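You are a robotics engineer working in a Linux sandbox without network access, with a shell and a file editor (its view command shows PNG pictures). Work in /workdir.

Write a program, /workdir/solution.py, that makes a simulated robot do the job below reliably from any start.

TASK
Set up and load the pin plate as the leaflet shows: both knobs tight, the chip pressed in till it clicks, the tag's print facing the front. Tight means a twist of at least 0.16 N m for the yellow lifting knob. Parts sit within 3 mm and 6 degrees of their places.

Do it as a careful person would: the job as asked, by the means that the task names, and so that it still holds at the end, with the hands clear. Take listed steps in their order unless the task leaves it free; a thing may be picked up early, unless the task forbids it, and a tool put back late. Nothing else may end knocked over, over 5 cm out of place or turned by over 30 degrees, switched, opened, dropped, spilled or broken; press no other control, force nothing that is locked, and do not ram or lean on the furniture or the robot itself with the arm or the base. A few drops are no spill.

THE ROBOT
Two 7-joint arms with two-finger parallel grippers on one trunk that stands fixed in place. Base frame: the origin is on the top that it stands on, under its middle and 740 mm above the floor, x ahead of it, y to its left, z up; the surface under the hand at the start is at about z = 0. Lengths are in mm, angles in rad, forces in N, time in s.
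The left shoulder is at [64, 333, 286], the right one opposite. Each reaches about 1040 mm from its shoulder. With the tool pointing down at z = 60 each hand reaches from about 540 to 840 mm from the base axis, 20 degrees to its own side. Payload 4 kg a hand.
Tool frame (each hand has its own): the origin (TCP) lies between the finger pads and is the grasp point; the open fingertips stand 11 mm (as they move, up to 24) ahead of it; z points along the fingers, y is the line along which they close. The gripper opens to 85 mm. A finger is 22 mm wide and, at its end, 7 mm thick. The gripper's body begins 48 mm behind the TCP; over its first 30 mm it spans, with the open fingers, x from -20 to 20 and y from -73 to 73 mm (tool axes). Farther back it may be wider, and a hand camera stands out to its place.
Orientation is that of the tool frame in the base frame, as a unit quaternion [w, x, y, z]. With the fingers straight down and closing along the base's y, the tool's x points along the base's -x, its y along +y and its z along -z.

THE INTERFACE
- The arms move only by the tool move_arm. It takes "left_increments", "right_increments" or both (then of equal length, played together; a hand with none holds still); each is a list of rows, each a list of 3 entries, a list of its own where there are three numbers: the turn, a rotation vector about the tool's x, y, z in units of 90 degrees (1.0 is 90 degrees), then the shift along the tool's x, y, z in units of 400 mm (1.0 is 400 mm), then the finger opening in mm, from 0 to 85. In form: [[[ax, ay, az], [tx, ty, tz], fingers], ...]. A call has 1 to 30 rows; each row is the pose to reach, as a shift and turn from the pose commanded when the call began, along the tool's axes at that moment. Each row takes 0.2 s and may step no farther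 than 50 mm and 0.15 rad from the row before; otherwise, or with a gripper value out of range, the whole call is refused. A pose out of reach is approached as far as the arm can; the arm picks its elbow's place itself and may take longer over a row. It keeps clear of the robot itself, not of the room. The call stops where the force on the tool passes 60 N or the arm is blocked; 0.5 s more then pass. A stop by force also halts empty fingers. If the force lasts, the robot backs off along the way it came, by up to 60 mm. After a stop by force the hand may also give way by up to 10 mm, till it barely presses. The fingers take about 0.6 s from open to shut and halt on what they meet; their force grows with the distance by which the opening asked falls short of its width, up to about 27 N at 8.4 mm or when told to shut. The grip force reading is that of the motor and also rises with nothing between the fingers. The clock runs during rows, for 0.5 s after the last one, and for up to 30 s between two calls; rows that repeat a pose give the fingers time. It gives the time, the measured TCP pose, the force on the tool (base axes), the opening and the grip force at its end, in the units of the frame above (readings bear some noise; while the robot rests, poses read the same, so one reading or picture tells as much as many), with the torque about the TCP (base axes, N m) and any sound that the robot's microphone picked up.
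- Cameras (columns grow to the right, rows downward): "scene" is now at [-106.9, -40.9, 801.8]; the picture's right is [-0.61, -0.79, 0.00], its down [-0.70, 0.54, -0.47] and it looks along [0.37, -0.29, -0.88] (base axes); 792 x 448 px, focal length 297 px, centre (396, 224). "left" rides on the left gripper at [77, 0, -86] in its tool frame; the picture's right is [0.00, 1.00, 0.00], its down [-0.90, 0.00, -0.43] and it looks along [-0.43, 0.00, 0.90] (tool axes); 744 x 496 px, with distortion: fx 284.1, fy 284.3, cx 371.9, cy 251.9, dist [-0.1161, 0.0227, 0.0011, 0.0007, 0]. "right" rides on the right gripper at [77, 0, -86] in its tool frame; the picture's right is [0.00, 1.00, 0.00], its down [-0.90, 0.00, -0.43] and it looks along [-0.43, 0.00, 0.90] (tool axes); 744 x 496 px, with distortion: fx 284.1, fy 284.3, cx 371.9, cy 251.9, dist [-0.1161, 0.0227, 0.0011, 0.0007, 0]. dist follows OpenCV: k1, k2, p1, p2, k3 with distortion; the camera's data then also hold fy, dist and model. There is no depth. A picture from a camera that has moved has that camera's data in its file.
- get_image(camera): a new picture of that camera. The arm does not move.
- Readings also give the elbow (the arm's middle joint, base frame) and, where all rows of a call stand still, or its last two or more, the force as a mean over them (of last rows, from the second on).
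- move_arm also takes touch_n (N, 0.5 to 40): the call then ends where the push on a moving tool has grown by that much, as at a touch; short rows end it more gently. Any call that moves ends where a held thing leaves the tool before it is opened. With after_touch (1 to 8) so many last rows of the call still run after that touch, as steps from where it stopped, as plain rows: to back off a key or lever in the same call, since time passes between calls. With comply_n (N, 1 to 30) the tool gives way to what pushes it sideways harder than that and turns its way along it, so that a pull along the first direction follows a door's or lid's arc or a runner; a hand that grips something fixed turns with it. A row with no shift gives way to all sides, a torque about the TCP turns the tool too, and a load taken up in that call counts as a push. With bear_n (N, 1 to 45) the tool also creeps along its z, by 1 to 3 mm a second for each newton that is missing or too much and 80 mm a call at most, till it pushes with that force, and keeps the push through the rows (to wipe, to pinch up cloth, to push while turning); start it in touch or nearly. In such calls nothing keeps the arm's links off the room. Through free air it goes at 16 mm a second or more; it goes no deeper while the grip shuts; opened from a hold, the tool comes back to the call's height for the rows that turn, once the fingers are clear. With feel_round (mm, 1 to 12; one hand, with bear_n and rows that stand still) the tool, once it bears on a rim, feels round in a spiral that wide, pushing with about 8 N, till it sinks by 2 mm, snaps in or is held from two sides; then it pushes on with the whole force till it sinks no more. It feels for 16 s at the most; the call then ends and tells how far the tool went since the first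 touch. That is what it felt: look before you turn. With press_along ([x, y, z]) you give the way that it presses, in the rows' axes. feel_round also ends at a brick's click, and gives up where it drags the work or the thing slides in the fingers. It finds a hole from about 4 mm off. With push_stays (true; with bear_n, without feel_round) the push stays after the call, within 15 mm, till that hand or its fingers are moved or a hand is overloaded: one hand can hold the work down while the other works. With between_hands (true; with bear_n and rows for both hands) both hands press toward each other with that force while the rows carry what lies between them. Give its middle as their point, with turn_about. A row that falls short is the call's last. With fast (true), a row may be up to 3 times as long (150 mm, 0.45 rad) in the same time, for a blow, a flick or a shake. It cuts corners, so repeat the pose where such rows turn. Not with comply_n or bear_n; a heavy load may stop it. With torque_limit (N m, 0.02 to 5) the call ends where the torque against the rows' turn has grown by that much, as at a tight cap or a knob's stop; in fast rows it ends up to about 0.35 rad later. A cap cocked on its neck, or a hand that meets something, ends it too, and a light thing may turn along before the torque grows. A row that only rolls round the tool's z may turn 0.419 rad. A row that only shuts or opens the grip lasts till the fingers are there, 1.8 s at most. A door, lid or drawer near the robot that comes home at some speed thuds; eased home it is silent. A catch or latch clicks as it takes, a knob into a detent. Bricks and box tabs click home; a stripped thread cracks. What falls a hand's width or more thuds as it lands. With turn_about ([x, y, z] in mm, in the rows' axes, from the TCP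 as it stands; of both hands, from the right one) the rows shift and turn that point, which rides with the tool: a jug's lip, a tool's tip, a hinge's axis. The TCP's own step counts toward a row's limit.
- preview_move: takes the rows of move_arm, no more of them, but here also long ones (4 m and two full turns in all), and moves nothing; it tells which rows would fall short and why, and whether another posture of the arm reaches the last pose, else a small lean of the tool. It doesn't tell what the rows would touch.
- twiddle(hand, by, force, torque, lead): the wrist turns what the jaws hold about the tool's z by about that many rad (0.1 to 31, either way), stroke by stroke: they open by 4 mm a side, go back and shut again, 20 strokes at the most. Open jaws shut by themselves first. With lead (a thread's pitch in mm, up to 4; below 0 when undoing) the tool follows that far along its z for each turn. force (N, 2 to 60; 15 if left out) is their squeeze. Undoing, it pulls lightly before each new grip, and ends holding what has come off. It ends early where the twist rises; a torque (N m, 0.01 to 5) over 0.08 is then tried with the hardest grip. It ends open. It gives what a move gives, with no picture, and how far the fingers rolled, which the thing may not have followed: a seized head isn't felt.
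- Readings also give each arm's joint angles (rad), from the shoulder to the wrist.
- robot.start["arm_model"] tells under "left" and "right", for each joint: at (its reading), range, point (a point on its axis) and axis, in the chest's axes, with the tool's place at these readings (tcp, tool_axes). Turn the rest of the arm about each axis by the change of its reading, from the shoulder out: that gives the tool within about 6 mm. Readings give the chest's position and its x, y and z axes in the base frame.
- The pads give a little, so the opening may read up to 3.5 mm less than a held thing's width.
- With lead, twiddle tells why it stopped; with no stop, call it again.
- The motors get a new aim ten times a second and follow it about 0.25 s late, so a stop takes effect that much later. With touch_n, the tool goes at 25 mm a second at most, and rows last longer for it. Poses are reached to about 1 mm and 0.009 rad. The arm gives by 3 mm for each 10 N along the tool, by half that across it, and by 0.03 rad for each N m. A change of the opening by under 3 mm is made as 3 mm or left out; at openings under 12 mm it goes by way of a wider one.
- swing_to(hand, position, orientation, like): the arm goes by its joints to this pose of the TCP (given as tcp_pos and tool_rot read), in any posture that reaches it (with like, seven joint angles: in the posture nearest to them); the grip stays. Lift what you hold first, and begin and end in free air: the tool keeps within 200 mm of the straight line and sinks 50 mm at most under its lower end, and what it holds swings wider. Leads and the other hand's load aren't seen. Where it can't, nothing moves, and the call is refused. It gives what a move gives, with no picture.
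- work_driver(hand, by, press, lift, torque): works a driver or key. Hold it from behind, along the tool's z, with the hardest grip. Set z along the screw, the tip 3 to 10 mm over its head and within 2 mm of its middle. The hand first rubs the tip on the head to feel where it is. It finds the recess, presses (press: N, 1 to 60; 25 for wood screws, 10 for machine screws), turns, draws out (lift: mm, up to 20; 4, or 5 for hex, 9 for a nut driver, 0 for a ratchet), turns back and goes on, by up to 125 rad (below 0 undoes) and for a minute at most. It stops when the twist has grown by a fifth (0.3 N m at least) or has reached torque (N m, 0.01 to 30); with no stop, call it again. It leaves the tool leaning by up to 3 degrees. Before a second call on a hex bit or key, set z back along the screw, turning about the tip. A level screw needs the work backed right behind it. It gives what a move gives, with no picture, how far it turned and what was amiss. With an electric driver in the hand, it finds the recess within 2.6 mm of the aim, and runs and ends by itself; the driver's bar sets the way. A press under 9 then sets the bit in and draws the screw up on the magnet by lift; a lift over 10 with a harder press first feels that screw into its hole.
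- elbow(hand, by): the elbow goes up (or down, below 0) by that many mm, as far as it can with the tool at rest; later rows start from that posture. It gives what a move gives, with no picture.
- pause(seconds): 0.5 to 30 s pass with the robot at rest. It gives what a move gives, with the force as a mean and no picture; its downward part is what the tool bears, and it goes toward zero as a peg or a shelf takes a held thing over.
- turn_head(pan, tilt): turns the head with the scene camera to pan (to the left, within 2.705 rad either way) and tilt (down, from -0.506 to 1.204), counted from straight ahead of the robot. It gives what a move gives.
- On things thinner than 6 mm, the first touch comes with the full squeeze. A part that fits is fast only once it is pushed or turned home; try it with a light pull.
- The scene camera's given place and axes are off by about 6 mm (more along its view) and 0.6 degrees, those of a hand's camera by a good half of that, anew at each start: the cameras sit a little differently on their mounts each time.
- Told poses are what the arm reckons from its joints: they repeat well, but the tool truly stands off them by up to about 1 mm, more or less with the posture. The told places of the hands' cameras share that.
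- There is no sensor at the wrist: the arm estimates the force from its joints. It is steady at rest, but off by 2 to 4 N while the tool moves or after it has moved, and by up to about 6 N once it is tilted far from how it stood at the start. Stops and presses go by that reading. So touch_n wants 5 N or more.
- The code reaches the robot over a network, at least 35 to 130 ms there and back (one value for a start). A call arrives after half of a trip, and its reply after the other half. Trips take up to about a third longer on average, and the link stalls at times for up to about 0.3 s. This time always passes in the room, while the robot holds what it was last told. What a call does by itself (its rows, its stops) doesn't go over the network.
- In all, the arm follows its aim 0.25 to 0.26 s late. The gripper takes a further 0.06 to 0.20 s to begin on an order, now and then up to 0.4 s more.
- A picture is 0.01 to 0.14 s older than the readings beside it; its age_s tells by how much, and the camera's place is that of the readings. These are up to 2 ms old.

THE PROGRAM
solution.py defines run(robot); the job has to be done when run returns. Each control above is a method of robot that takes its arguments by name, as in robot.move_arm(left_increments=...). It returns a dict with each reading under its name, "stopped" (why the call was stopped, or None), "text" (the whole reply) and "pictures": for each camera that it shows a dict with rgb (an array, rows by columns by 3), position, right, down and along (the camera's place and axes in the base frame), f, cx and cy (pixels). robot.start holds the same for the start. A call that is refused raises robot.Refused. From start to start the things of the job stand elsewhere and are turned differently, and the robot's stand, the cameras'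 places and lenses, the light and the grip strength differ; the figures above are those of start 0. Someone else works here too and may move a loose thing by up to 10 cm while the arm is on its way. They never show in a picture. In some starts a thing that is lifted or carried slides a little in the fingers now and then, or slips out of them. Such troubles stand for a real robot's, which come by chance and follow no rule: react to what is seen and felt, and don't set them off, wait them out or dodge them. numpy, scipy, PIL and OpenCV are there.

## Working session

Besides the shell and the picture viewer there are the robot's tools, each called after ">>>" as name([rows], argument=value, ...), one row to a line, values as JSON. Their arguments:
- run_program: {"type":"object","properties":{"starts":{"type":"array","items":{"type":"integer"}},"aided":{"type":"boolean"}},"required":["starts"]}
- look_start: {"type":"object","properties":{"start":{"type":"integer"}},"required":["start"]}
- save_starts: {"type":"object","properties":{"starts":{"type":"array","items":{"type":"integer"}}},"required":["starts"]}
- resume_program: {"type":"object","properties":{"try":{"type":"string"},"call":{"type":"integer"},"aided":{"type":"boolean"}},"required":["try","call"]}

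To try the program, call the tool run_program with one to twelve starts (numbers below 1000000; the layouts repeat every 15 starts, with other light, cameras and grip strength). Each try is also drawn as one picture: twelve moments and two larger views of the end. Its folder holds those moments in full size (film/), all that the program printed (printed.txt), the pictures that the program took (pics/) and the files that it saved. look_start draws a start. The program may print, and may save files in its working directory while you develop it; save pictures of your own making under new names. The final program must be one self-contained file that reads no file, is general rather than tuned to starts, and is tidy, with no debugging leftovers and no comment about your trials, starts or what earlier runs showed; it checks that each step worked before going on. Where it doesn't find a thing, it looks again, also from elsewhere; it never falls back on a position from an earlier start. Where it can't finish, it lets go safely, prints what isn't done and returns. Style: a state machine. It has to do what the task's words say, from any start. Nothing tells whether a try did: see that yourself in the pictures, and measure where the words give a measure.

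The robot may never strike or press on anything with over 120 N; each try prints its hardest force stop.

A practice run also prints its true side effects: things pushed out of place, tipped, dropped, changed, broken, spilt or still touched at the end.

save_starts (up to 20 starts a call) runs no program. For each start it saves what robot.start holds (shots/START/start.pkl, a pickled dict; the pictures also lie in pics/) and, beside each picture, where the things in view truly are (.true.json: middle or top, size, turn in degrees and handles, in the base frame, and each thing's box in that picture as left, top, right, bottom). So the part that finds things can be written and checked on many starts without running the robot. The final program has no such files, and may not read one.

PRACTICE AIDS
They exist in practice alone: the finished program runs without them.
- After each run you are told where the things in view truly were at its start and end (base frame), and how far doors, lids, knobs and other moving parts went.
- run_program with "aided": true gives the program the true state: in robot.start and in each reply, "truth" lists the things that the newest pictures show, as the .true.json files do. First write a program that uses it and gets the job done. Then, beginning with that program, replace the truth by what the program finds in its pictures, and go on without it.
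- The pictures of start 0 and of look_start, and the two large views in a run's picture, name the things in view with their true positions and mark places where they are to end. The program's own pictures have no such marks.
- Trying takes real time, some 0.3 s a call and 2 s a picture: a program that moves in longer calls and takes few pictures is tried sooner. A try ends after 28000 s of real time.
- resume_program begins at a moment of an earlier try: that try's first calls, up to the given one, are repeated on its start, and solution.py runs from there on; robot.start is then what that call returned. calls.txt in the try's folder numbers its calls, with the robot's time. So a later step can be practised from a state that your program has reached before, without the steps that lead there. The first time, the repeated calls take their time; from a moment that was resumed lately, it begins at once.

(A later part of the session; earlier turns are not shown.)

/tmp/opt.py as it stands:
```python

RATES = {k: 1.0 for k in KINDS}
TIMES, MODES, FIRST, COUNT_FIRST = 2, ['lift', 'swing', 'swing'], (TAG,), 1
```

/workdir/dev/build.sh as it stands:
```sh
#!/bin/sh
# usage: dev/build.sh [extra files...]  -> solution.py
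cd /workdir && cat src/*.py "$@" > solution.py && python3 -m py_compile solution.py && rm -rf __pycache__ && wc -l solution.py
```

```bash
cd /workdir; cat src/60_job.py; cat dev/inj.py dev/trace.py
```

```text
# ------------------------------------------------------- the state machine

MOST_SETBACKS, MOST_MOVES, MOST_DRAGS = 20, 70, 8
PITCH = 1.25
# Well over the 0.16 N m asked for, as the wrist's torque reading is rough.
TIGHT = 0.33
CHIP_PUSH = 25.0


class Job:
    """Each state is a method that returns the next state; a Setback leads to `recover`."""

    def __init__(self, robot):
        self.cell = Cell(robot)
        self.goals, self.stuck = [], []
        self.goal = self.move = self.station = self.focus = None
        self.held = False
        self.setbacks = self.fruitless = self.moves = self.checked_step = 0

    def run(self):
        state = self.survey
        while state:
            try:
                state = state()
            except (Setback, ArithmeticError, LookupError, ValueError, cv2.error) as setback:
                print(f"{state.__name__}: {setback}")
                self.setbacks += 1
                self.fruitless += 1
                state = self.recover if self.setbacks <= MOST_SETBACKS + 2 else None
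        self.report()

    def report(self):
        press = self.cell.readings.get("hardest press of base, trunk or arm so far")
        if press:
            print(f"An arm has pressed on something, with up to {press}.")
        for goal in self.goals:
            if not goal.done:
                x, y = self.cell.plate.local(goal.place.foot)
                print(f"Not done: the {goal.place.kind.name} at ({x:.0f}, {y:.0f}) on the plate.")
        if not self.goals:
            print("Nothing is done: the plate was not found.")
        elif all(goal.done for goal in self.goals):
            print("The pin plate is set up and loaded.")

    # ---- taking stock

    def survey(self):
        """Looks at everything afresh; after setbacks in a row, from other places."""
        cell = self.cell
        views = cell.look_around(60.0 * (self.fruitless > 1), self.focus)
        if not self.goals:
            root = cell.hands["right"].arm.root
            self.goals = sorted(leaflet_goals(cell.plate), key=lambda goal: (goal.step, norm(goal.place.foot - root)))
        loose, cell.parts, self.stuck = self.loose(), [], []
        for part in loose:
            found, score = fit_resting(part, views, cell.plate, 2)
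            if score > CERTAIN and not part.upright:
                cell.parts.append(second_look(found, score, views, cell.plate))
        placed = [goal.place for goal in self.goals if goal.part]
        for goal in self.goals:
            others = [place for place in placed if place is not goal.place]
            self._review(goal, [view for view in views if in_sight(goal.place.head, view.origin, others, 3)] or views)
        for rack in rack_places(cell.plate):
            score = fit_resting(rack.place, views, cell.plate, 1.5)[1]
            if score > SEEN and not self._taken(rack.place):
                self._note([second_look(rack.place, score, views, cell.plate)], views)
        for kind in KINDS:
            if self._missing(kind) > 0:
                self._note(search(kind, self._missing(kind), views, cell.plate, cell.bench, cell.parts), views)
        for kind in KINDS:
            if self._missing(kind) > 0 and self.fruitless:
                self._note(search_askew(kind, views, cell.plate, cell.bench, cell.parts), views)
        self.checked_step = min((goal.step for goal in self.goals if not goal.done), default=None)
        return self.choose if self.checked_step else self.leave

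    def loose(self):
        return [part for part in self.cell.parts if not any(goal.part is part for goal in self.goals)]

    def _missing(self, kind):
        return sum(goal.place.kind is kind for goal in self.goals) - sum(part.kind is kind for part in self.cell.parts)

    def _note(self, parts, views):
        self.cell.parts += [read_tag(part, views, self.cell.plate) if part.kind is TAG else part for part in parts]

    def _taken(self, place):
        return any(part.kind is place.kind and overlap(place, part) for part in self.cell.parts)

    def _sighting(self, goal, views):
        """The part at a goal, anywhere from proud of it to home, and its agreement."""
        play = 3.0 if goal.place.kind in BILLETS else 1.2
        shifts = np.diag([play, play, goal.proud / 2])
        return fit(goal.place.moved(goal.proud / 2 * UP), views, self.cell.plate, shifts)

    def _review(self, goal, views):
        """Notes whether the views show the goal filled."""
        part, score = self._sighting(goal, views)
        coloured = share(views, self.cell.plate, part.head[None, None] - 3 * UP, COLOURS[part.kind]).max() > 0.4
        goal.part = None
        there = score > (STAYED / 2 if coloured else STAYED) if goal.done else score > SEEN and coloured
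        if there and not self._taken(goal.place):
            self._note([second_look(part, score, views, self.cell.plate)], views)
            part = self.cell.parts[-1]
            if goal.met_by(part):
                goal.part = part
            elif goal.done and part.upright:
                goal.allow_for(part)
        goal.done = goal.part is not None and (goal.done or not goal.proud)

    def choose(self):
        """Takes up a goal of the earliest step that is not done, once a survey has confirmed the steps before."""
        self.station = None
        waiting = [goal for goal in self.goals if not goal.done]
        if not waiting or waiting[0].step > self.checked_step:
            return self.survey
        self.moves += 1
        if self.moves > MOST_MOVES:
            return self.leave
        waiting = [goal for goal in waiting if goal.step == waiting[0].step]
        for goal in waiting:
            if goal.part:
                self.goal = goal
                return self.press if goal.place.kind is CHIP else self.tighten
        self.cell.holds = {}
        self.move = next(filter(None, self._moves(waiting)), None)
        if not self.move:
            raise Setback(f"no {waiting[0].place.kind.name} is in sight and in reach")
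        return self.fetch if isinstance(self.move, Transfer) else self.drag

    def _moves(self, waiting):
        """Tries to plan transfers and drags, the most wanted first. Parts that do not stand upright
        need the most room, so they lead. One that nothing helps has to wait for the next survey."""
        cell = self.cell
        movable = [part for part in cell.parts if not any(goal.part is part and goal.proud for goal in self.goals)]
        easiest = {goal.place.kind: goal for goal in self.goals if not goal.done}
        for upright in (False, True):
            parts = [part for part in self.loose() if part.upright == upright and part.kind in easiest and part not in self.stuck]
            parts = [part for part in parts if not upright or easiest[part.kind] in waiting]
            yield from (cell.plan([part for part in parts if part.kind is goal.place.kind], goal) for goal in waiting)
            yield from (cell.relay(part, easiest[part.kind]) for part in parts)
            yield from (cell.drag(part) for part in parts if len(cell.drags) < MOST_DRAGS)
            yield from (cell.make_room(part, easiest[part.kind], movable) for part in parts)
            self.stuck += parts

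    # ---- moving a part

    def fetch(self):
        """Closes in on the part with two looks, and grips it."""
        cell, transfer = self.cell, self.move
        self.station, hand, part = transfer.pick, transfer.pick.hand, transfer.part
        cell.arrive(transfer.pick, transfer.opening)
        views = [cell.picture(hand)]
        pos, axes = self._sight_part(views, 7)
        tips = carry(hand_balls(transfer.opening), pos, axes)[:, 2].min() - 4
        hover = max((part.balls()[:, 2] + part.balls()[:, 3]).max() + 3 - tips, 15)
        hand.move(pos + hover * UP, axes)
        views.append(cell.picture(hand))
        pos, axes = self._sight_part(views, 3)
        hand.move(pos + hover * UP, axes)
        if hand.touch(pos, force=10) and hand.pos[2] > pos[2] + 2:
            raise Setback(f"the fingers met something at the {part.kind.name}")
        hand.grip(0)
        self._check_grip()
        self.held = True
        for goal in self.goals:
            if goal.part is part:
                goal.part, goal.done = None, False
        return self.lift

    def _sight_part(self, views, reach):
        """Finds the part again near where it was, and gives the tool pose that grips it."""
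        transfer, plate = self.move, self.cell.plate
        others, middles = [other for other in self.cell.parts if other is not transfer.part], transfer.part.balls()[:, :3]
        views = [view for view in views if in_sight(middles, view.origin, others, 0).mean() > 0.3] or views[:1]
        views = [blanked(view, [other for other in others if not in_sight(middles, view.origin, [other], 2).all()], plate)
                 for view in views]
        part, _ = fit_resting(transfer.part, views, plate, reach)
        if fit_resting(part, views[-1:], plate, 1)[1] < 0.9 * SEEN:
            raise Setback(f"the {part.kind.name} is not where it was")
        transfer.part.put(part)
        pos, axes = transfer.grasp.poses(part)
        nearest = np.einsum("nij,ij->n", axes, transfer.pick.axes).argmax()
        return pos[nearest], axes[nearest]

    def _check_grip(self):
        if not self.move.gripped:
            raise Setback(f"the jaws do not hold the {self.move.part.kind.name} as they should")

    def lift(self):
        hand = self.move.pick.hand
        pos = hand.aim[0]
        hand.move(pos + 16 * UP, step=6)
        hand.move(pos + self.move.pick.rise * UP)
        self._check_grip()
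        return self.carry

    def carry(self):
        transfer = self.move
        self.station, hand = transfer.place, transfer.place.hand
        self.cell.go(hand, transfer.place.above, np.r_[hand_balls(hand.opening), transfer.grasp.part.balls()], transfer.part)
        self._check_grip()
        return self.seat

    def seat(self):
        """Lowers the part till it bears, and feels for the hole if it stands on the rim."""
        transfer = self.move
        hand, goal = transfer.place.hand, transfer.goal
        aim = transfer.place.pos + goal.trim + self.cell.bias(hand, goal.place.middle) * (goal.step > 0)
        hand.heard = ""
        hand.move(aim + transfer.place.rise * UP, transfer.place.axes)
        hand.touch(aim - 8 * UP)
        self._check_grip()
        if goal.screwed:
            return self.thread
        if goal.proud:
            hand.push(CHIP_PUSH)
        elif goal.depth > 5 and not self._is_in(hand, aim, goal):
            hand.bear_down(12, 2, feel_round=4)
            if not self._is_in(hand, aim, goal):
                raise Setback(f"the {goal.place.kind.name} does not go in")
        return self.release

    @staticmethod
    def _is_in(hand, aim, goal):
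        """Whether the part has entered its hole. A hand that stays high may stand on
        the rim, or the part has slid down in the jaws: then the hole holds it from the sides."""
        aside = 3 * hand.axes[:, 1]
        return hand.pos[2] - aim[2] < goal.depth - 6 or hand.follows(3 * UP, 3 * UP - aside, 3 * UP + aside) < 3.8

    def thread(self):
        """Starts the knob on its stud, and tries it with a light pull."""
        hand = self.move.place.hand
        for sink in (1.5, 4.0):
            hand.roll(STROKE / 2, sink)
            if hand.follows(5 * UP) < 2:
                return self.release
            hand.roll(-STROKE / 2)
        raise Setback("the knob has not caught its thread")

    def release(self):
        """Lets go, and checks from above that the part stayed where it was put."""
        cell, transfer = self.cell, self.move
        hand, goal, part = transfer.place.hand, transfer.goal, transfer.part
        hand.grip(transfer.opening)
        self.held = False
        home = not goal.proud or part.kind is CHIP and "snap" in hand.heard
        part.put(goal.place if home else goal.entry)
        self._rise(hand, transfer.place)
        view = cell.anchor(cell.picture(hand))
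        if goal.step:
            found, score = self._sighting(goal, [view])
        else:
            found, score = fit_resting(part, [view], cell.plate, 12)
            part.put(found)
            cell.tried.append(found)
        if score < STAYED:
            raise Setback(f"the {part.kind.name} did not stay where it was put")
        if goal.step:
            goal.part, goal.done = part, home
            self.fruitless, self.focus, cell.tried = 0, None, []
        elif part.kind is TAG and part.upright:
            return self.survey
        return self.choose

    @staticmethod
    def _rise(hand, station):
        hand.move(hand.aim[0] + 20 * UP, step=10)
        hand.move(station.pos + station.rise * UP)

    def _hover(self, stations, opening, point):
        """Brings an empty hand over the first of these stations at a point. Gives the hand, and where its TCP has to go."""
        if not stations:
            raise Setback("neither hand can get there")
        self.station = station = stations[0]
        self.cell.arrive(station, opening)
        aim = station.pos + self.cell.bias(station.hand, point)
        station.hand.move(aim + station.rise * UP, station.axes)
        return station.hand, aim

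    def drag(self):
        """Drags a part that the jaws cannot get around into the open."""
        drag = self.move
        self.cell.drags.append(drag)
        hand, aim = self._hover([drag.station], 0, drag.part.middle)
        if not hand.touch(aim - 7 * UP, force=6) or hand.pos[2] > aim[2] + 5:
            raise Setback(f"the {drag.part.kind.name} is not where it was")
        hand.move(hand.aim[0] + (1.5 if drag.part.kind is TAG else -3.0) * UP)
        hand.touch(hand.aim[0] + drag.shift, force=18)
        self.focus, self.station = hand.pos, None
        self._rise(hand, drag.station)
        return self.survey

    # ---- making parts fast

    def press(self):
        """Presses the chip with the shut fingertips till it clicks. One that sinks
        to the pocket's floor without a click is upside down."""
        cell, goal = self.cell, self.goal
        hand, aim = self._hover(cell.tip_stations(goal.part, goal.place.head, 0, 0, TIP_LEANS), 0, goal.place.head)
        hand.heard = ""
        if not hand.touch(aim - 10 * UP, force=6):
            raise Setback("the chip is not in its pocket")
        hand.push(CHIP_PUSH)
        home = hand.pos[2] < aim[2] + 2.5
        self._rise(hand, self.station)
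        if "snap" in hand.heard:
            goal.part.put(goal.place)
            goal.done = True
        else:
            goal.part.put(goal.place.moved(np.zeros(3), vec(0, np.pi, 0)) if home else goal.entry)
            goal.part = None
        return self.choose

    def tighten(self):
        """Runs the knob down stroke by stroke with a light grip, till it resists a firm one."""
        cell, goal = self.cell, self.goal
        opening = 2 * KNOB.radius + 12
        neck = vec(*goal.place.foot[:2], goal.ground + 3)
        stations = cell.tip_stations(goal.part, neck, 2 * KNOB.radius, opening, roll=STROKE)
        hand, aim = self._hover(stations, opening, goal.place.head)
        if hand.touch(aim, force=10):
            raise Setback("the fingers met something at the knob")
        stroke = next((angle for angle in STROKE * vec(1, 0.75, 0.5, 0.25) if hand.can_roll(angle)), None)
        if stroke is None:
            raise Setback("the wrist cannot turn the knob")
        start, frame = hand.aim
        for count in range(int(2 * np.pi * (goal.proud / PITCH + 4) / stroke)):
            twist = self._twist_held(hand)
            if twist >= TIGHT:
                print(f"A knob is tight: it holds against {twist:.2f} N m.")
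                goal.part.put(goal.place)
                goal.done = True
                break
            hand.grip(2 * KNOB.radius - 3)
            rest = stroke - turn_of(frame.T @ hand.aim[1])[2]
            hand.roll(rest, sink=PITCH * rest / (2 * np.pi))
            hand.grip(opening)
            # Each stroke starts at another part of the knob's lobes.
            hand.roll((count + 1) % 3 * np.pi / 12 - stroke, sink=hand.aim[0][2] - start[2])
        hand.grip(opening)
        self._rise(hand, self.station)
        if not goal.done:
            raise Setback("the knob does not get tight")
        return self.choose

    @staticmethod
    def _twist_held(hand):
        """Grips hard and turns by small steps. Gives the twist that lasts for two of them, or one far over TIGHT."""
        hand.grip(0)
        if abs(hand.opening - 2 * KNOB.radius) > 4:
            raise Setback("the jaws do not hold the knob")
        slack, twists = hand.twist, []
        for _ in range(5):
            hand.roll(0.02)
            twists.append(hand.twist - slack)
            if twists[-1] > 1.5 * TIGHT:
                return twists[-1]
            if len(twists) > 1 and not TIGHT / 2 < min(twists[-2:]) < TIGHT:
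                break
        return min(twists[-2:])

    # ---- when something has gone wrong, and at the end

    def recover(self):
        """Finds another way to set down what is still held. Else it lets go, and gets both hands up."""
        cell = self.cell
        if self.station:
            cell.shunned.append(self.station)
            self.focus, self.station = self.station.hand.pos, None
        if self.held:
            hand, self.held = self.move.pick.hand, False
            hand.grip(0)
            if hand.opening > 1 and self.setbacks <= MOST_SETBACKS and self._reroute():
                self.held = True
                return self.carry
            if hand.opening > 1:
                hand.touch(hand.aim[0] - min(hand.pos[2], 110) * UP)
        for hand in cell.hands.values():
            if hand.asked < max(hand.opening - 1, 1):
                hand.grip(hand.opening + 8)
            self._get_up(hand, hand_balls(hand.opening))
        return self.survey if self.setbacks <= MOST_SETBACKS and self.fruitless < 8 else self.leave

    def _get_up(self, hand, balls):
        lowest = (carry(balls, hand.pos, hand.axes)[:, 2] - balls[:, 3]).min()
        if lowest < self.cell.travel_height:
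            hand.move(hand.aim[0] + (self.cell.travel_height + 4 - lowest) * UP, step=10)

    def _reroute(self):
        """Gives the held part another way to its goal if this is its first setback, or else to a halt."""
        cell, transfer = self.cell, self.move
        hand, part, grasp = transfer.pick.hand, transfer.part, transfer.grasp
        transfer.setbacks += 1
        if transfer.setbacks > 4:
            return False
        goals = [transfer.goal] if transfer.setbacks == 1 and transfer.gripped else []
        goals += sorted([*cell.halts(part, True), *cell.halts(part, False)], key=lambda halt: halt.ground)
        cell.holds = {}
        transfer.opening += max(hand.opening - grasp.width, 0)
        grasp.width = hand.opening
        for goal in goals:
            places = cell.holding(hand, part, grasp, transfer.opening, goal.entry, goal.screwed * STROKE / 2)
            if places:
                self._get_up(hand, np.r_[hand_balls(hand.opening), grasp.part.balls()])
                transfer.goal, transfer.place = goal, min(places, key=lambda place: place.cost_from(hand.joints))
                return True
        return False

    def leave(self):
        for hand in self.cell.hands.values():
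            self.cell.park(hand)
        return None


def run(robot):
    Job(robot).run()


# ======== development only: drops parts on purpose to practise the recovery
MOST_SETBACKS, MOST_MOVES = 40, 120
RATES = {PIN: 0.22, TAG: 0.5, CHIP: 0.4, KNOB: 0.35, BRASS: 0.25, ALUMINIUM: 0.25}
TIMES, MODES, FIRST, COUNT_FIRST = 1, ['lift', 'swing', 'swing', 'descent'], None, 0
INJ = dict(rng=None, mode=None, tried=[], n=0)
def print(*a, **k):
    if 'file' in k: _print(*a, **k)
    else: log('PRINT', *a)
def let_slip(hand, vel=np.zeros(3)):
    w = hand.opening; pos, axes = hand.aim
    poses = [(pos + vel * k, axes) for k in range(1, 6)]
    rows = hand.rows(poses)
    for r in rows[2:]: r[2] = min(w + 5, 85)
    hand.call('move_arm', **{hand.side + '_increments': rows}); hand.aim = poses[-1]
    hand.grip(0); INJ['mode'] = None; INJ['n'] += 1
    log('DROP', INJ['n'], INJ['what'], 'at', hand.pos)
    if norm(vel): hand.move(pos)
_lift = Job.lift
def lift(self):
    t, rng = self.move, INJ['rng']; hand = t.pick.hand
    INJ['mode'] = None
    if t.goal.step and INJ['tried'].count(id(t.goal)) < TIMES:
        INJ['tried'].append(id(t.goal))
        if rng.uniform() < RATES[t.part.kind]:
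            INJ['mode'] = rng.choice(MODES); INJ['what'] = (t.part.kind.name, str(INJ['mode']))
    if INJ['mode'] == 'lift':
        log('LIFT'); pos = hand.aim[0]
        hand.move(pos + 16 * UP, step=6); hand.move(pos + rng.uniform(16, t.pick.rise) * UP); let_slip(hand)
        hand.move(pos + t.pick.rise * UP); self._check_grip()
    return _lift(self)
Job.lift = lift
_swing = Hand.swing
def swing(self, q, splits=4):
    if INJ['mode'] == 'swing' and self.asked == 0:
        INJ['mode'] = None; a = self.joints; u = INJ['rng'].uniform(0.1, 0.85)
        _swing(self, a + u * (q - a))
        way = self.arm.forward(a + (u + 0.05) * (q - a))[0][7] - self.pos
        let_slip(self, unit(way * (1, 1, 0)) * INJ['rng'].uniform(5, 16))
    _swing(self, q, splits)
Hand.swing = swing
_touch = Hand.touch
def touch(self, pos, axes=None, force=8.0):
    if INJ['mode'] == 'descent' and self.asked == 0:
        self.move(self.aim[0] + INJ['rng'].uniform(0, 0.6) * (pos - self.aim[0])); let_slip(self)
    return _touch(self, pos, axes, force)
Hand.touch = touch
SEEN_TRUTH = {}
_picture = Cell.picture
def picture(self, hand):
    v = _picture(self, hand)
    t = TRUTH[0] or []; t = t['things'] if isinstance(t, dict) else t
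    for o in t: SEEN_TRUTH[(o['name'], *o['centre'])] = o
    return v
Cell.picture = picture
_survey = Job.survey
def survey(self):
    SEEN_TRUTH.clear()
    try: return _survey(self)
    finally:
        for o in SEEN_TRUTH.values():
            if o['centre'][1] > 190: continue
            near = min(self.cell.parts, key=lambda p: norm(p.middle - o['centre']), default=None)
            d = norm(near.middle - o['centre']) if near else 99
            if d > 4 or o['tilt'] > 3:
                log('  TRUE', o['name'], o['centre'], 'tilt', o['tilt'], 'yaw', o['yaw'], 'MISSED' if d > 4 else 'found', '%.1f' % d, near and near.axis)
Job.survey = survey
def run(robot):
    INJ['rng'] = np.random.default_rng(int(np.asarray(robot.start['pictures']['scene']['rgb'], np.int64).sum()))
    J = Job(robot)
    if FIRST:
        _goals = leaflet_goals
        def goals(plate):
            G = _goals(plate); F = [g for g in G if g.place.kind in FIRST]
            for i in INJ['rng'].permutation(len(F))[:COUNT_FIRST]: F[i].step = 0.5
            return G
        globals()['leaflet_goals'] = goals
        _choose = Job.choose
        def choose(self):
            return _choose(self) if self.checked_step == 0.5 else self.leave
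        Job.choose = choose
    J.run()
    _print('drops', INJ['n'], 'setbacks', J.setbacks, 'done', ''.join(str(int(g.done)) for g in J.goals))


# ======== development tracing (not part of the final program)
import pickle, time, types
np.set_printoptions(precision=2, suppress=True, linewidth=250)
LOG = open('log.txt', 'a')
COUNT = [0]
def log(*a):
    print(*a, file=LOG, flush=True)
_print = print
def print(*a, **k):
    _print(*a, **k)
    if 'file' not in k: log('PRINT', *a)
def lean_of(ax): return np.degrees(np.arcsin(ax[2,0])),np.degrees(np.arctan2(ax[0,1],-ax[1,1]))
def show(t):
    return '%s %s%s->%s%s %s c%.1f open%.0f pick(l%.0f h%.0f) place(l%.0f h%.0f) foot%s'%(t.part.kind.name,t.part.middle.round(1),'' if t.part.upright else 'L' if abs(t.part.axis[2])<.5 else 'U',t.goal.place.middle.round(1),'' if t.goal.step else ' RELAY'+('' if t.goal.place.upright else ' lying'),t.pick.hand.side,t.cost,t.opening,*lean_of(t.pick.axes),*lean_of(t.place.axes),t.grasp.part.foot)
TRUTH = [None]
def truth_near(p, d=45):
    t = TRUTH[0] or []; t = t['things'] if isinstance(t, dict) else t
    return [(o['name'], o['centre'], o['tilt'], o['yaw']) for o in t if norm(np.array(o['centre']) - p) < d and 'plate' not in o['name'] and 'rack' not in o['name']]
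_call = Hand.call
def call(self, control, **a):
    r = _call(self, control, **a); COUNT[0] += 1
    if 'truth' in r: TRUTH[0] = r['truth']
    opts = {k: v for k, v in a.items() if k in ('touch_n', 'bear_n', 'feel_round', 'torque_limit')}
    rows = a.get(self.side + '_increments')
    extra = [l for l in r['text'].split('\n') if l and not l.startswith(('stopped', 'left_', 'right_', 'chest', 'head', 'clock', 'truth', 'left joints', 'right joints'))]
    if control == 'get_image':
        p = r['pictures'][self.side]
        log('    %d t%.0f picture %d' % (COUNT[0], self.readings['clock'], len(PICS)), self.side, 'truth', truth_near(self.pos - 20 * UP, 90) if len(truth_near(self.pos - 20 * UP, 90)) < 3 else '...')
        PICS.append(1)
        pickle.dump((self.side, p, types.SimpleNamespace(pos=self.pos, axes=self.axes, opening=self.opening, side=self.side), r.get('truth')), open('p%03d.pkl' % (len(PICS) - 1), 'wb'))
    else:
        log('    %d t%.0f' % (COUNT[0], r['clock']), control[:5], self.side[0], len(rows) if rows else '', opts or '', 'pos', self.pos, 'F', self.force, 'T', np.array(self._read('ft_torque')), 'op', self.opening, 'gf', self._read('gripper_force'), 'q', self.joints if control == 'swing_to' or opts else '', r['stopped'] or '', ' | '.join(extra)[:300])
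    return r
PICS = []
Hand.call = call
def traced(name):
    f = getattr(Job, name)
    def g(self):
        t0 = time.process_time()
        log(name.upper() + (' ' + show(self.move) if name == 'fetch' else ''))
        try:
            return f(self)
        finally:
            if name == 'survey':
                log('  plate', self.cell.plate, self.cell.mounts, self.cell.bench and self.cell.bench.leaflet)
                log('  parts', [(p.kind.name[:3], p.middle.round().astype(int).tolist(), round(p.axis[2])) for p in self.cell.parts])
                log('  done', [int(g.done) for g in self.goals], 'cpu %.1f' % (time.process_time() - t0))
            if name == 'choose':
                c = self.cell
                pickle.dump(dict(plate=(c.plate.origin, c.plate.yaw), mounts=c.mounts, bench=c.bench.__dict__, parts=[(p.kind.name, p.foot, p.frame) for p in c.parts],
                    goals=[(g.place.kind.name, g.place.foot, g.done, c.parts.index(g.part) if g.part else None) for g in self.goals]), open('state%04d.pkl' % COUNT[0], 'wb'))
    g.__name__ = name
    setattr(Job, name, g)
for _n in 'survey choose fetch lift carry seat thread release drag press tighten recover leave'.split():
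    if hasattr(Job, _n): traced(_n)
_bias = Cell.bias
def bias(self, hand, point):
    b = _bias(self, hand, point); log('  bias', b, 'at', point); return b
Cell.bias = bias
_sp = Job._sight_part
def sight_part(self, views, reach):
    was = self.move.part.middle
    try:
        return _sp(self, views, reach)
    finally:
        p = self.move.part
        log('  sighted', p.middle, 'moved', p.middle - was, 'score %.2f' % fit_resting(p, views[-1:], self.cell.plate, 1)[1], truth_near(was, 20))
Job._sight_part = sight_part
_sg = Job._sighting
def sighting(self, goal, views):
    r = _sg(self, goal, views)
    if len(views) == 1 or r[1] > 0.2: log('  sighting', goal.place.kind.name, goal.place.middle, 'score %.2f' % r[1], r[0].middle - goal.place.middle, truth_near(goal.place.middle, 20) if len(views) == 1 else '')
    return r
Job._sighting = sighting
_can = Hand.can_roll
def can_roll(self, angle):
    COUNT[0] += 1
    r = _can(self, angle); log('    %d preview' % COUNT[0], angle, r); return r
Hand.can_roll = can_roll
BYNAME = {k.name: k for k in KINDS}
def restore(robot, run_name, call, state=None):
    st = pickle.load(open('/workdir/shots/0/start.pkl', 'rb'))
    r = robot.pause(seconds=0.5); COUNT[0] = call + 1
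    st.update(r)
    try: robot.start = st
    except Exception: robot.start.update(st)
    J = Job(robot); c = J.cell
    s = pickle.load(open('/workdir/runs/%s/state%04d.pkl' % (run_name, state or call), 'rb'))
    c.plate = Plate(*s['plate']); c.mounts = s['mounts']; c.bench = Bench.__new__(Bench); c.bench.__dict__.update(s['bench'])
    c.parts = [Part(BYNAME[k], f, m) for k, f, m in s['parts']]
    G = leaflet_goals(c.plate)
    for k, f, done, i in s['goals']:
        g = min(G, key=lambda g: norm(g.place.foot - f)); g.done = done; g.part = None if i is None else c.parts[i]; J.goals.append(g)
    return J
def steps(J, state, until):
    while state and not until(state):
        try: state = state()
        except Setback as e:
            print(state.__name__, e); J.setbacks += 1; state = J.recover if J.setbacks < 3 else None
    return state
```

```bash
cd /workdir; dev/build.sh dev/trace.py dev/inj.py /tmp/opt.py
```

```text
2316 solution.py
```

>>> run_program(starts=[45,47,56,59,120,38,41,52], aided=true)

```text
start 45: the program ran to its end; ended at 549 s after 244 calls; force stops 0; side effects: none; picture: runs/043_start45/film.png
truly, at the start (base frame, mm): nest pin middle [286.0, -668.0, 25.0], turned 90.0 degrees; nest pin middle [286.0, -632.0, 25.0], turned 90.0 degrees; nest pin middle [250.0, -668.0, 25.0], turned 90.0 degrees; nest pin middle [286.0, -148.0, 25.0], turned 90.0 degrees; nest pin middle [286.0, -112.0, 25.0], turned 90.0 degrees; nest pin middle [250.0, -148.0, 25.0], turned 90.0 degrees; nest pin middle [250.0, -632.0, 25.0], turned 90.0 degrees; nest pin middle [214.0, -668.0, 25.0], turned 90.0 degrees; nest pin middle [214.0, -632.0, 25.0], turned 90.0 degrees; nest pin middle [250.0, -112.0, 25.0], turned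 90.0 degrees; nest pin middle [214.0, -148.0, 25.0], turned 90.0 degrees; nest pin middle [214.0, -112.0, 25.0], turned 90.0 degrees; brass billet middle [343.0, -739.0, 30.0], turned 109.0 degrees; aluminium billet middle [286.0, 40.0, 30.0], turned -28.0 degrees; aluminium billet middle [-38.0, -703.0, 30.0], turned 36.0 degrees; brass billet middle [344.0, -316.0, 30.0], turned 36.0 degrees
truly, at the end (base frame, mm): nest pin middle [286.0, -668.0, 25.0], turned 90.0 degrees; nest pin middle [286.0, -632.0, 25.0], turned 90.0 degrees; nest pin middle [250.0, -668.0, 25.0], turned 90.0 degrees; nest pin middle [286.0, -148.0, 25.0], turned 90.0 degrees; nest pin middle [286.0, -112.0, 25.0], turned 90.0 degrees; nest pin middle [250.0, -148.0, 25.0], turned 90.0 degrees; nest pin middle [250.0, -632.0, 25.0], turned 90.0 degrees; nest pin middle [214.0, -668.0, 25.0], turned 90.0 degrees; nest pin middle [214.0, -632.0, 25.0], turned 90.0 degrees; nest pin middle [250.0, -112.0, 25.0], turned 90.0 degrees; nest pin middle [214.0, -148.0, 25.0], turned 90.0 degrees; nest pin middle [214.0, -112.0, 25.0], turned 90.0 degrees; brass billet middle [343.0, -739.0, 30.0], turned 109.0 degrees; aluminium billet middle [286.0, 40.0, 30.0], turned -28.0 degrees; aluminium billet middle [-38.0, -703.0, 30.0], turned 36.0 degrees; brass billet middle [344.0, -316.0, 30.0], turned 36.0 degrees
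drops 2 setbacks 2 done 10000000000000000000

start 47: the program ran to its end; ended at 645 s after 260 calls; force stops 0; side effects: none; picture: runs/043_start47/film.png
truly, at the start (base frame, mm): nest pin middle [286.0, -668.0, 25.0], turned 90.0 degrees; nest pin middle [286.0, -632.0, 25.0], turned 90.0 degrees; nest pin middle [250.0, -668.0, 25.0], turned 90.0 degrees; nest pin middle [286.0, -148.0, 25.0], turned 90.0 degrees; nest pin middle [286.0, -112.0, 25.0], turned 90.0 degrees; nest pin middle [250.0, -148.0, 25.0], turned 90.0 degrees; nest pin middle [250.0, -632.0, 25.0], turned 90.0 degrees; nest pin middle [214.0, -668.0, 25.0], turned 90.0 degrees; nest pin middle [207.0, -594.0, 6.0], turned 5.0 degrees; nest pin middle [250.0, -112.0, 25.0], turned 90.0 degrees; nest pin middle [214.0, -148.0, 25.0], turned 90.0 degrees; nest pin middle [214.0, -112.0, 25.0], turned 90.0 degrees; brass billet middle [47.0, -774.0, 30.0], turned 32.0 degrees; aluminium billet middle [31.0, -107.0, 30.0], turned 83.0 degrees; aluminium billet middle [317.0, -537.0, 30.0], turned 56.0 degrees; brass billet middle [110.0, -203.0, 30.0], turned 72.0 degrees
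truly, at the end (base frame, mm): nest pin middle [286.0, -668.0, 25.0], turned 90.0 degrees; nest pin middle [286.0, -632.0, 25.0], turned 90.0 degrees; nest pin middle [250.0, -668.0, 25.0], turned 90.0 degrees; nest pin middle [286.0, -148.0, 25.0], turned 90.0 degrees; nest pin middle [286.0, -112.0, 25.0], turned 90.0 degrees; nest pin middle [250.0, -148.0, 25.0], turned 90.0 degrees; nest pin middle [250.0, -632.0, 25.0], turned 90.0 degrees; nest pin middle [214.0, -668.0, 25.0], turned 90.0 degrees; nest pin middle [122.0, -596.0, 21.0], turned 109.0 degrees; nest pin middle [250.0, -112.0, 25.0], turned 90.0 degrees; nest pin middle [214.0, -148.0, 25.0], turned 90.0 degrees; nest pin middle [214.0, -112.0, 25.0], turned 90.0 degrees; brass billet middle [47.0, -774.0, 30.0], turned 32.0 degrees; aluminium billet middle [31.0, -107.0, 30.0], turned 83.0 degrees; aluminium billet middle [317.0, -537.0, 30.0], turned 56.0 degrees; brass billet middle [110.0, -203.0, 30.0], turned 72.0 degrees
drops 2 setbacks 2 done 10000000000000000000

start 56: the program ran to its end; ended at 815 s after 353 calls; force stops 0; side effects: none; picture: runs/043_start56/film.png
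truly, at the start (base frame, mm): nest pin middle [286.0, -668.0, 25.0], turned 90.0 degrees; nest pin middle [286.0, -632.0, 25.0], turned 90.0 degrees; nest pin middle [250.0, -668.0, 25.0], turned 90.0 degrees; nest pin middle [286.0, -148.0, 25.0], turned 90.0 degrees; nest pin middle [286.0, -112.0, 25.0], turned 90.0 degrees; nest pin middle [250.0, -148.0, 25.0], turned 90.0 degrees; nest pin middle [250.0, -632.0, 25.0], turned 90.0 degrees; nest pin middle [214.0, -668.0, 25.0], turned 90.0 degrees; nest pin middle [214.0, -632.0, 25.0], turned 90.0 degrees; nest pin middle [250.0, -112.0, 25.0], turned 90.0 degrees; nest pin middle [214.0, -148.0, 25.0], turned 90.0 degrees; nest pin middle [214.0, -112.0, 25.0], turned 90.0 degrees; brass billet middle [161.0, -847.0, 30.0], turned 59.0 degrees; aluminium billet middle [298.0, 11.0, 30.0], turned 159.0 degrees; aluminium billet middle [61.0, -422.0, 30.0], turned 180.0 degrees; brass billet middle [332.0, -71.0, 30.0], turned 14.0 degrees
truly, at the end (base frame, mm): nest pin middle [286.0, -668.0, 25.0], turned 90.0 degrees; nest pin middle [286.0, -632.0, 25.0], turned 90.0 degrees; nest pin middle [250.0, -668.0, 25.0], turned 90.0 degrees; nest pin middle [286.0, -148.0, 25.0], turned 90.0 degrees; nest pin middle [286.0, -112.0, 25.0], turned 90.0 degrees; nest pin middle [250.0, -148.0, 25.0], turned 90.0 degrees; nest pin middle [250.0, -632.0, 25.0], turned 90.0 degrees; nest pin middle [214.0, -668.0, 25.0], turned 90.0 degrees; nest pin middle [214.0, -632.0, 25.0], turned 90.0 degrees; nest pin middle [250.0, -112.0, 25.0], turned 90.0 degrees; nest pin middle [214.0, -148.0, 25.0], turned 90.0 degrees; nest pin middle [214.0, -112.0, 25.0], turned 90.0 degrees; brass billet middle [161.0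, -847.0, 30.0], turned 59.0 degrees; aluminium billet middle [298.0, 11.0, 30.0], turned 159.0 degrees; aluminium billet middle [61.0, -422.0, 30.0], turned 180.0 degrees; brass billet middle [332.0, -71.0, 30.0], turned 14.0 degrees
drops 2 setbacks 2 done 10000000000000000000

start 59: the program ran to its end; ended at 368 s after 157 calls; force stops 0; side effects: none; picture: runs/043_start59/film.png
truly, at the start (base frame, mm): nest pin middle [286.0, -668.0, 25.0], turned 90.0 degrees; nest pin middle [286.0, -632.0, 25.0], turned 90.0 degrees; nest pin middle [250.0, -668.0, 25.0], turned 90.0 degrees; nest pin middle [286.0, -148.0, 25.0], turned 90.0 degrees; nest pin middle [286.0, -112.0, 25.0], turned 90.0 degrees; nest pin middle [250.0, -148.0, 25.0], turned 90.0 degrees; nest pin middle [250.0, -632.0, 25.0], turned 90.0 degrees; nest pin middle [214.0, -668.0, 25.0], turned 90.0 degrees; nest pin middle [214.0, -632.0, 25.0], turned 90.0 degrees; nest pin middle [250.0, -112.0, 25.0], turned 90.0 degrees; nest pin middle [214.0, -148.0, 25.0], turned 90.0 degrees; nest pin middle [214.0, -112.0, 25.0], turned 90.0 degrees; brass billet middle [113.0, -749.0, 30.0], turned 77.0 degrees; aluminium billet middle [355.0, -196.0, 30.0], turned 8.0 degrees; aluminium billet middle [83.0, -565.0, 30.0], turned 160.0 degrees; brass billet middle [126.0, 37.0, 30.0], turned 121.0 degrees
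truly, at the end (base frame, mm): nest pin middle [286.0, -668.0, 25.0], turned 90.0 degrees; nest pin middle [286.0, -632.0, 25.0], turned 90.0 degrees; nest pin middle [250.0, -668.0, 25.0], turned 90.0 degrees; nest pin middle [286.0, -148.0, 25.0], turned 90.0 degrees; nest pin middle [286.0, -112.0, 25.0], turned 90.0 degrees; nest pin middle [250.0, -148.0, 25.0], turned 90.0 degrees; nest pin middle [250.0, -632.0, 25.0], turned 90.0 degrees; nest pin middle [214.0, -668.0, 25.0], turned 90.0 degrees; nest pin middle [214.0, -632.0, 25.0], turned 90.0 degrees; nest pin middle [250.0, -112.0, 25.0], turned 90.0 degrees; nest pin middle [214.0, -148.0, 25.0], turned 90.0 degrees; nest pin middle [214.0, -112.0, 25.0], turned 90.0 degrees; brass billet middle [113.0, -749.0, 30.0], turned 77.0 degrees; aluminium billet middle [355.0, -196.0, 30.0], turned 8.0 degrees; aluminium billet middle [83.0, -565.0, 30.0], turned 160.0 degrees; brass billet middle [126.0, 37.0, 30.0], turned 121.0 degrees
drops 2 setbacks 2 done 10000000000000000000

start 120: the program ran to its end; ended at 143 s after 76 calls; force stops 0; side effects: none; picture: runs/043_start120/film.png
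truly, at the start (base frame, mm): nest pin middle [286.0, -668.0, 25.0], turned 90.0 degrees; nest pin middle [286.0, -632.0, 25.0], turned 90.0 degrees; nest pin middle [250.0, -668.0, 25.0], turned 90.0 degrees; nest pin middle [286.0, -148.0, 25.0], turned 90.0 degrees; nest pin middle [286.0, -112.0, 25.0], turned 90.0 degrees; nest pin middle [250.0, -148.0, 25.0], turned 90.0 degrees; nest pin middle [250.0, -632.0, 25.0], turned 90.0 degrees; nest pin middle [214.0, -668.0, 25.0], turned 90.0 degrees; nest pin middle [214.0, -632.0, 25.0], turned 90.0 degrees; nest pin middle [250.0, -112.0, 25.0], turned 90.0 degrees; nest pin middle [214.0, -148.0, 25.0], turned 90.0 degrees; nest pin middle [214.0, -112.0, 25.0], turned 90.0 degrees; brass billet middle [343.0, -739.0, 30.0], turned 109.0 degrees; aluminium billet middle [286.0, 40.0, 30.0], turned -28.0 degrees; aluminium billet middle [-38.0, -703.0, 30.0], turned 36.0 degrees; brass billet middle [344.0, -316.0, 30.0], turned 36.0 degrees
truly, at the end (base frame, mm): nest pin middle [286.0, -668.0, 25.0], turned 90.0 degrees; nest pin middle [286.0, -632.0, 25.0], turned 90.0 degrees; nest pin middle [250.0, -668.0, 25.0], turned 90.0 degrees; nest pin middle [286.0, -148.0, 25.0], turned 90.0 degrees; nest pin middle [286.0, -112.0, 25.0], turned 90.0 degrees; nest pin middle [250.0, -148.0, 25.0], turned 90.0 degrees; nest pin middle [250.0, -632.0, 25.0], turned 90.0 degrees; nest pin middle [214.0, -668.0, 25.0], turned 90.0 degrees; nest pin middle [214.0, -632.0, 25.0], turned 90.0 degrees; nest pin middle [250.0, -112.0, 25.0], turned 90.0 degrees; nest pin middle [214.0, -148.0, 25.0], turned 90.0 degrees; nest pin middle [214.0, -112.0, 25.0], turned 90.0 degrees; brass billet middle [343.0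, -739.0, 30.0], turned 109.0 degrees; aluminium billet middle [286.0, 40.0, 30.0], turned -28.0 degrees; aluminium billet middle [-38.0, -703.0, 30.0], turned 36.0 degrees; brass billet middle [344.0, -316.0, 30.0], turned 36.0 degrees
drops 1 setbacks 0 done 10000000000000000000

start 38: the program ran to its end; ended at 387 s after 180 calls; force stops 0; side effects: none; picture: runs/043_start38/film.png
truly, at the start (base frame, mm): nest pin middle [286.0, -768.0, 25.0], turned 90.0 degrees; nest pin middle [286.0, -732.0, 25.0], turned 90.0 degrees; nest pin middle [250.0, -768.0, 25.0], turned 90.0 degrees; nest pin middle [286.0, -248.0, 25.0], turned 90.0 degrees; nest pin middle [286.0, -212.0, 25.0], turned 90.0 degrees; nest pin middle [250.0, -248.0, 25.0], turned 90.0 degrees; nest pin middle [250.0, -732.0, 25.0], turned 90.0 degrees; nest pin middle [214.0, -768.0, 25.0], turned 90.0 degrees; nest pin middle [214.0, -732.0, 25.0], turned 90.0 degrees; nest pin middle [250.0, -212.0, 25.0], turned 90.0 degrees; nest pin middle [214.0, -248.0, 25.0], turned 90.0 degrees; nest pin middle [214.0, -212.0, 25.0], turned 90.0 degrees; brass billet middle [175.0, -835.0, 30.0], turned -33.0 degrees; aluminium billet middle [152.0, -130.0, 30.0], turned -4.0 degrees; aluminium billet middle [113.0, -692.0, 30.0], turned 136.0 degrees; brass billet middle [53.0, -424.0, 30.0], turned -47.0 degrees
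truly, at the end (base frame, mm): nest pin middle [286.0, -768.0, 25.0], turned 90.0 degrees; nest pin middle [286.0, -732.0, 25.0], turned 90.0 degrees; nest pin middle [250.0, -768.0, 25.0], turned 90.0 degrees; nest pin middle [286.0, -248.0, 25.0], turned 90.0 degrees; nest pin middle [286.0, -212.0, 25.0], turned 90.0 degrees; nest pin middle [250.0, -248.0, 25.0], turned 90.0 degrees; nest pin middle [250.0, -732.0, 25.0], turned 90.0 degrees; nest pin middle [214.0, -768.0, 25.0], turned 90.0 degrees; nest pin middle [214.0, -732.0, 25.0], turned 90.0 degrees; nest pin middle [250.0, -212.0, 25.0], turned 90.0 degrees; nest pin middle [214.0, -248.0, 25.0], turned 90.0 degrees; nest pin middle [214.0, -212.0, 25.0], turned 90.0 degrees; brass billet middle [175.0, -835.0, 30.0], turned -33.0 degrees; aluminium billet middle [152.0, -130.0, 30.0], turned -4.0 degrees; aluminium billet middle [112.0, -692.0, 30.0], turned 137.0 degrees; brass billet middle [53.0, -424.0, 30.0], turned -47.0 degrees
drops 2 setbacks 2 done 10000000000000000000

start 41: the program ran to its end; ended at 393 s after 163 calls; force stops 0; side effects: none; picture: runs/043_start41/film.png
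truly, at the start (base frame, mm): nest pin middle [286.0, -668.0, 25.0], turned 90.0 degrees; nest pin middle [286.0, -632.0, 25.0], turned 90.0 degrees; nest pin middle [250.0, -668.0, 25.0], turned 90.0 degrees; nest pin middle [286.0, -148.0, 25.0], turned 90.0 degrees; nest pin middle [286.0, -112.0, 25.0], turned 90.0 degrees; nest pin middle [250.0, -148.0, 25.0], turned 90.0 degrees; nest pin middle [250.0, -632.0, 25.0], turned 90.0 degrees; nest pin middle [214.0, -668.0, 25.0], turned 90.0 degrees; nest pin middle [214.0, -632.0, 25.0], turned 90.0 degrees; nest pin middle [250.0, -112.0, 25.0], turned 90.0 degrees; nest pin middle [214.0, -148.0, 25.0], turned 90.0 degrees; nest pin middle [214.0, -112.0, 25.0], turned 90.0 degrees; brass billet middle [162.0, -847.0, 30.0], turned 59.0 degrees; aluminium billet middle [298.0, 12.0, 30.0], turned 159.0 degrees; aluminium billet middle [61.0, -422.0, 30.0], turned 180.0 degrees; brass billet middle [332.0, -71.0, 30.0], turned 14.0 degrees
truly, at the end (base frame, mm): nest pin middle [286.0, -668.0, 25.0], turned 90.0 degrees; nest pin middle [286.0, -632.0, 25.0], turned 90.0 degrees; nest pin middle [250.0, -668.0, 25.0], turned 90.0 degrees; nest pin middle [286.0, -148.0, 25.0], turned 90.0 degrees; nest pin middle [286.0, -112.0, 25.0], turned 90.0 degrees; nest pin middle [250.0, -148.0, 25.0], turned 90.0 degrees; nest pin middle [250.0, -632.0, 25.0], turned 90.0 degrees; nest pin middle [214.0, -668.0, 25.0], turned 90.0 degrees; nest pin middle [214.0, -632.0, 25.0], turned 90.0 degrees; nest pin middle [250.0, -112.0, 25.0], turned 90.0 degrees; nest pin middle [214.0, -148.0, 25.0], turned 90.0 degrees; nest pin middle [214.0, -112.0, 25.0], turned 90.0 degrees; brass billet middle [162.0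, -847.0, 30.0], turned 59.0 degrees; aluminium billet middle [298.0, 12.0, 30.0], turned 159.0 degrees; aluminium billet middle [61.0, -422.0, 30.0], turned 180.0 degrees; brass billet middle [332.0, -71.0, 30.0], turned 14.0 degrees
drops 2 setbacks 2 done 10000000000000000000

start 52: the program ran to its end; ended at 760 s after 330 calls; force stops 0; side effects: nest tag on the floor; picture: runs/043_start52/film.png
truly, at the start (base frame, mm): nest pin middle [286.0, -668.0, 25.0], turned 90.0 degrees; nest pin middle [286.0, -632.0, 25.0], turned 90.0 degrees; nest pin middle [250.0, -668.0, 25.0], turned 90.0 degrees; nest pin middle [297.0, -197.0, 6.0], turned 177.0 degrees; nest pin middle [286.0, -112.0, 25.0], turned 90.0 degrees; nest pin middle [250.0, -148.0, 25.0], turned 90.0 degrees; nest pin middle [250.0, -632.0, 25.0], turned 90.0 degrees; nest pin middle [214.0, -668.0, 25.0], turned 90.0 degrees; nest pin middle [214.0, -632.0, 25.0], turned 90.0 degrees; nest pin middle [250.0, -112.0, 25.0], turned 90.0 degrees; nest pin middle [214.0, -148.0, 25.0], turned 90.0 degrees; nest pin middle [214.0, -112.0, 25.0], turned 90.0 degrees; brass billet middle [338.0, -772.0, 30.0], turned -149.0 degrees; aluminium billet middle [83.0, -237.0, 30.0], turned 19.0 degrees; aluminium billet middle [145.0, -812.0, 30.0], turned 19.0 degrees; brass billet middle [344.0, -230.0, 30.0], turned 98.0 degrees
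truly, at the end (base frame, mm): nest pin middle [286.0, -668.0, 25.0], turned 90.0 degrees; nest pin middle [286.0, -632.0, 25.0], turned 90.0 degrees; nest pin middle [250.0, -668.0, 25.0], turned 90.0 degrees; nest pin middle [286.0, -148.0, 25.0], turned 12.0 degrees; nest pin middle [286.0, -112.0, 25.0], turned 90.0 degrees; nest pin middle [250.0, -148.0, 25.0], turned 90.0 degrees; nest pin middle [250.0, -632.0, 25.0], turned 90.0 degrees; nest pin middle [214.0, -668.0, 25.0], turned 90.0 degrees; nest pin middle [214.0, -632.0, 25.0], turned 90.0 degrees; nest pin middle [250.0, -112.0, 25.0], turned 90.0 degrees; nest pin middle [214.0, -148.0, 25.0], turned 90.0 degrees; nest pin middle [214.0, -112.0, 25.0], turned 90.0 degrees; brass billet middle [338.0, -772.0, 30.0], turned -149.0 degrees; aluminium billet middle [83.0, -237.0, 30.0], turned 19.0 degrees; aluminium billet middle [145.0, -812.0, 30.0], turned 19.0 degrees; brass billet middle [344.0, -230.0, 30.0], turned 98.0 degrees
drops 2 setbacks 8 done 00000000000000000000
```

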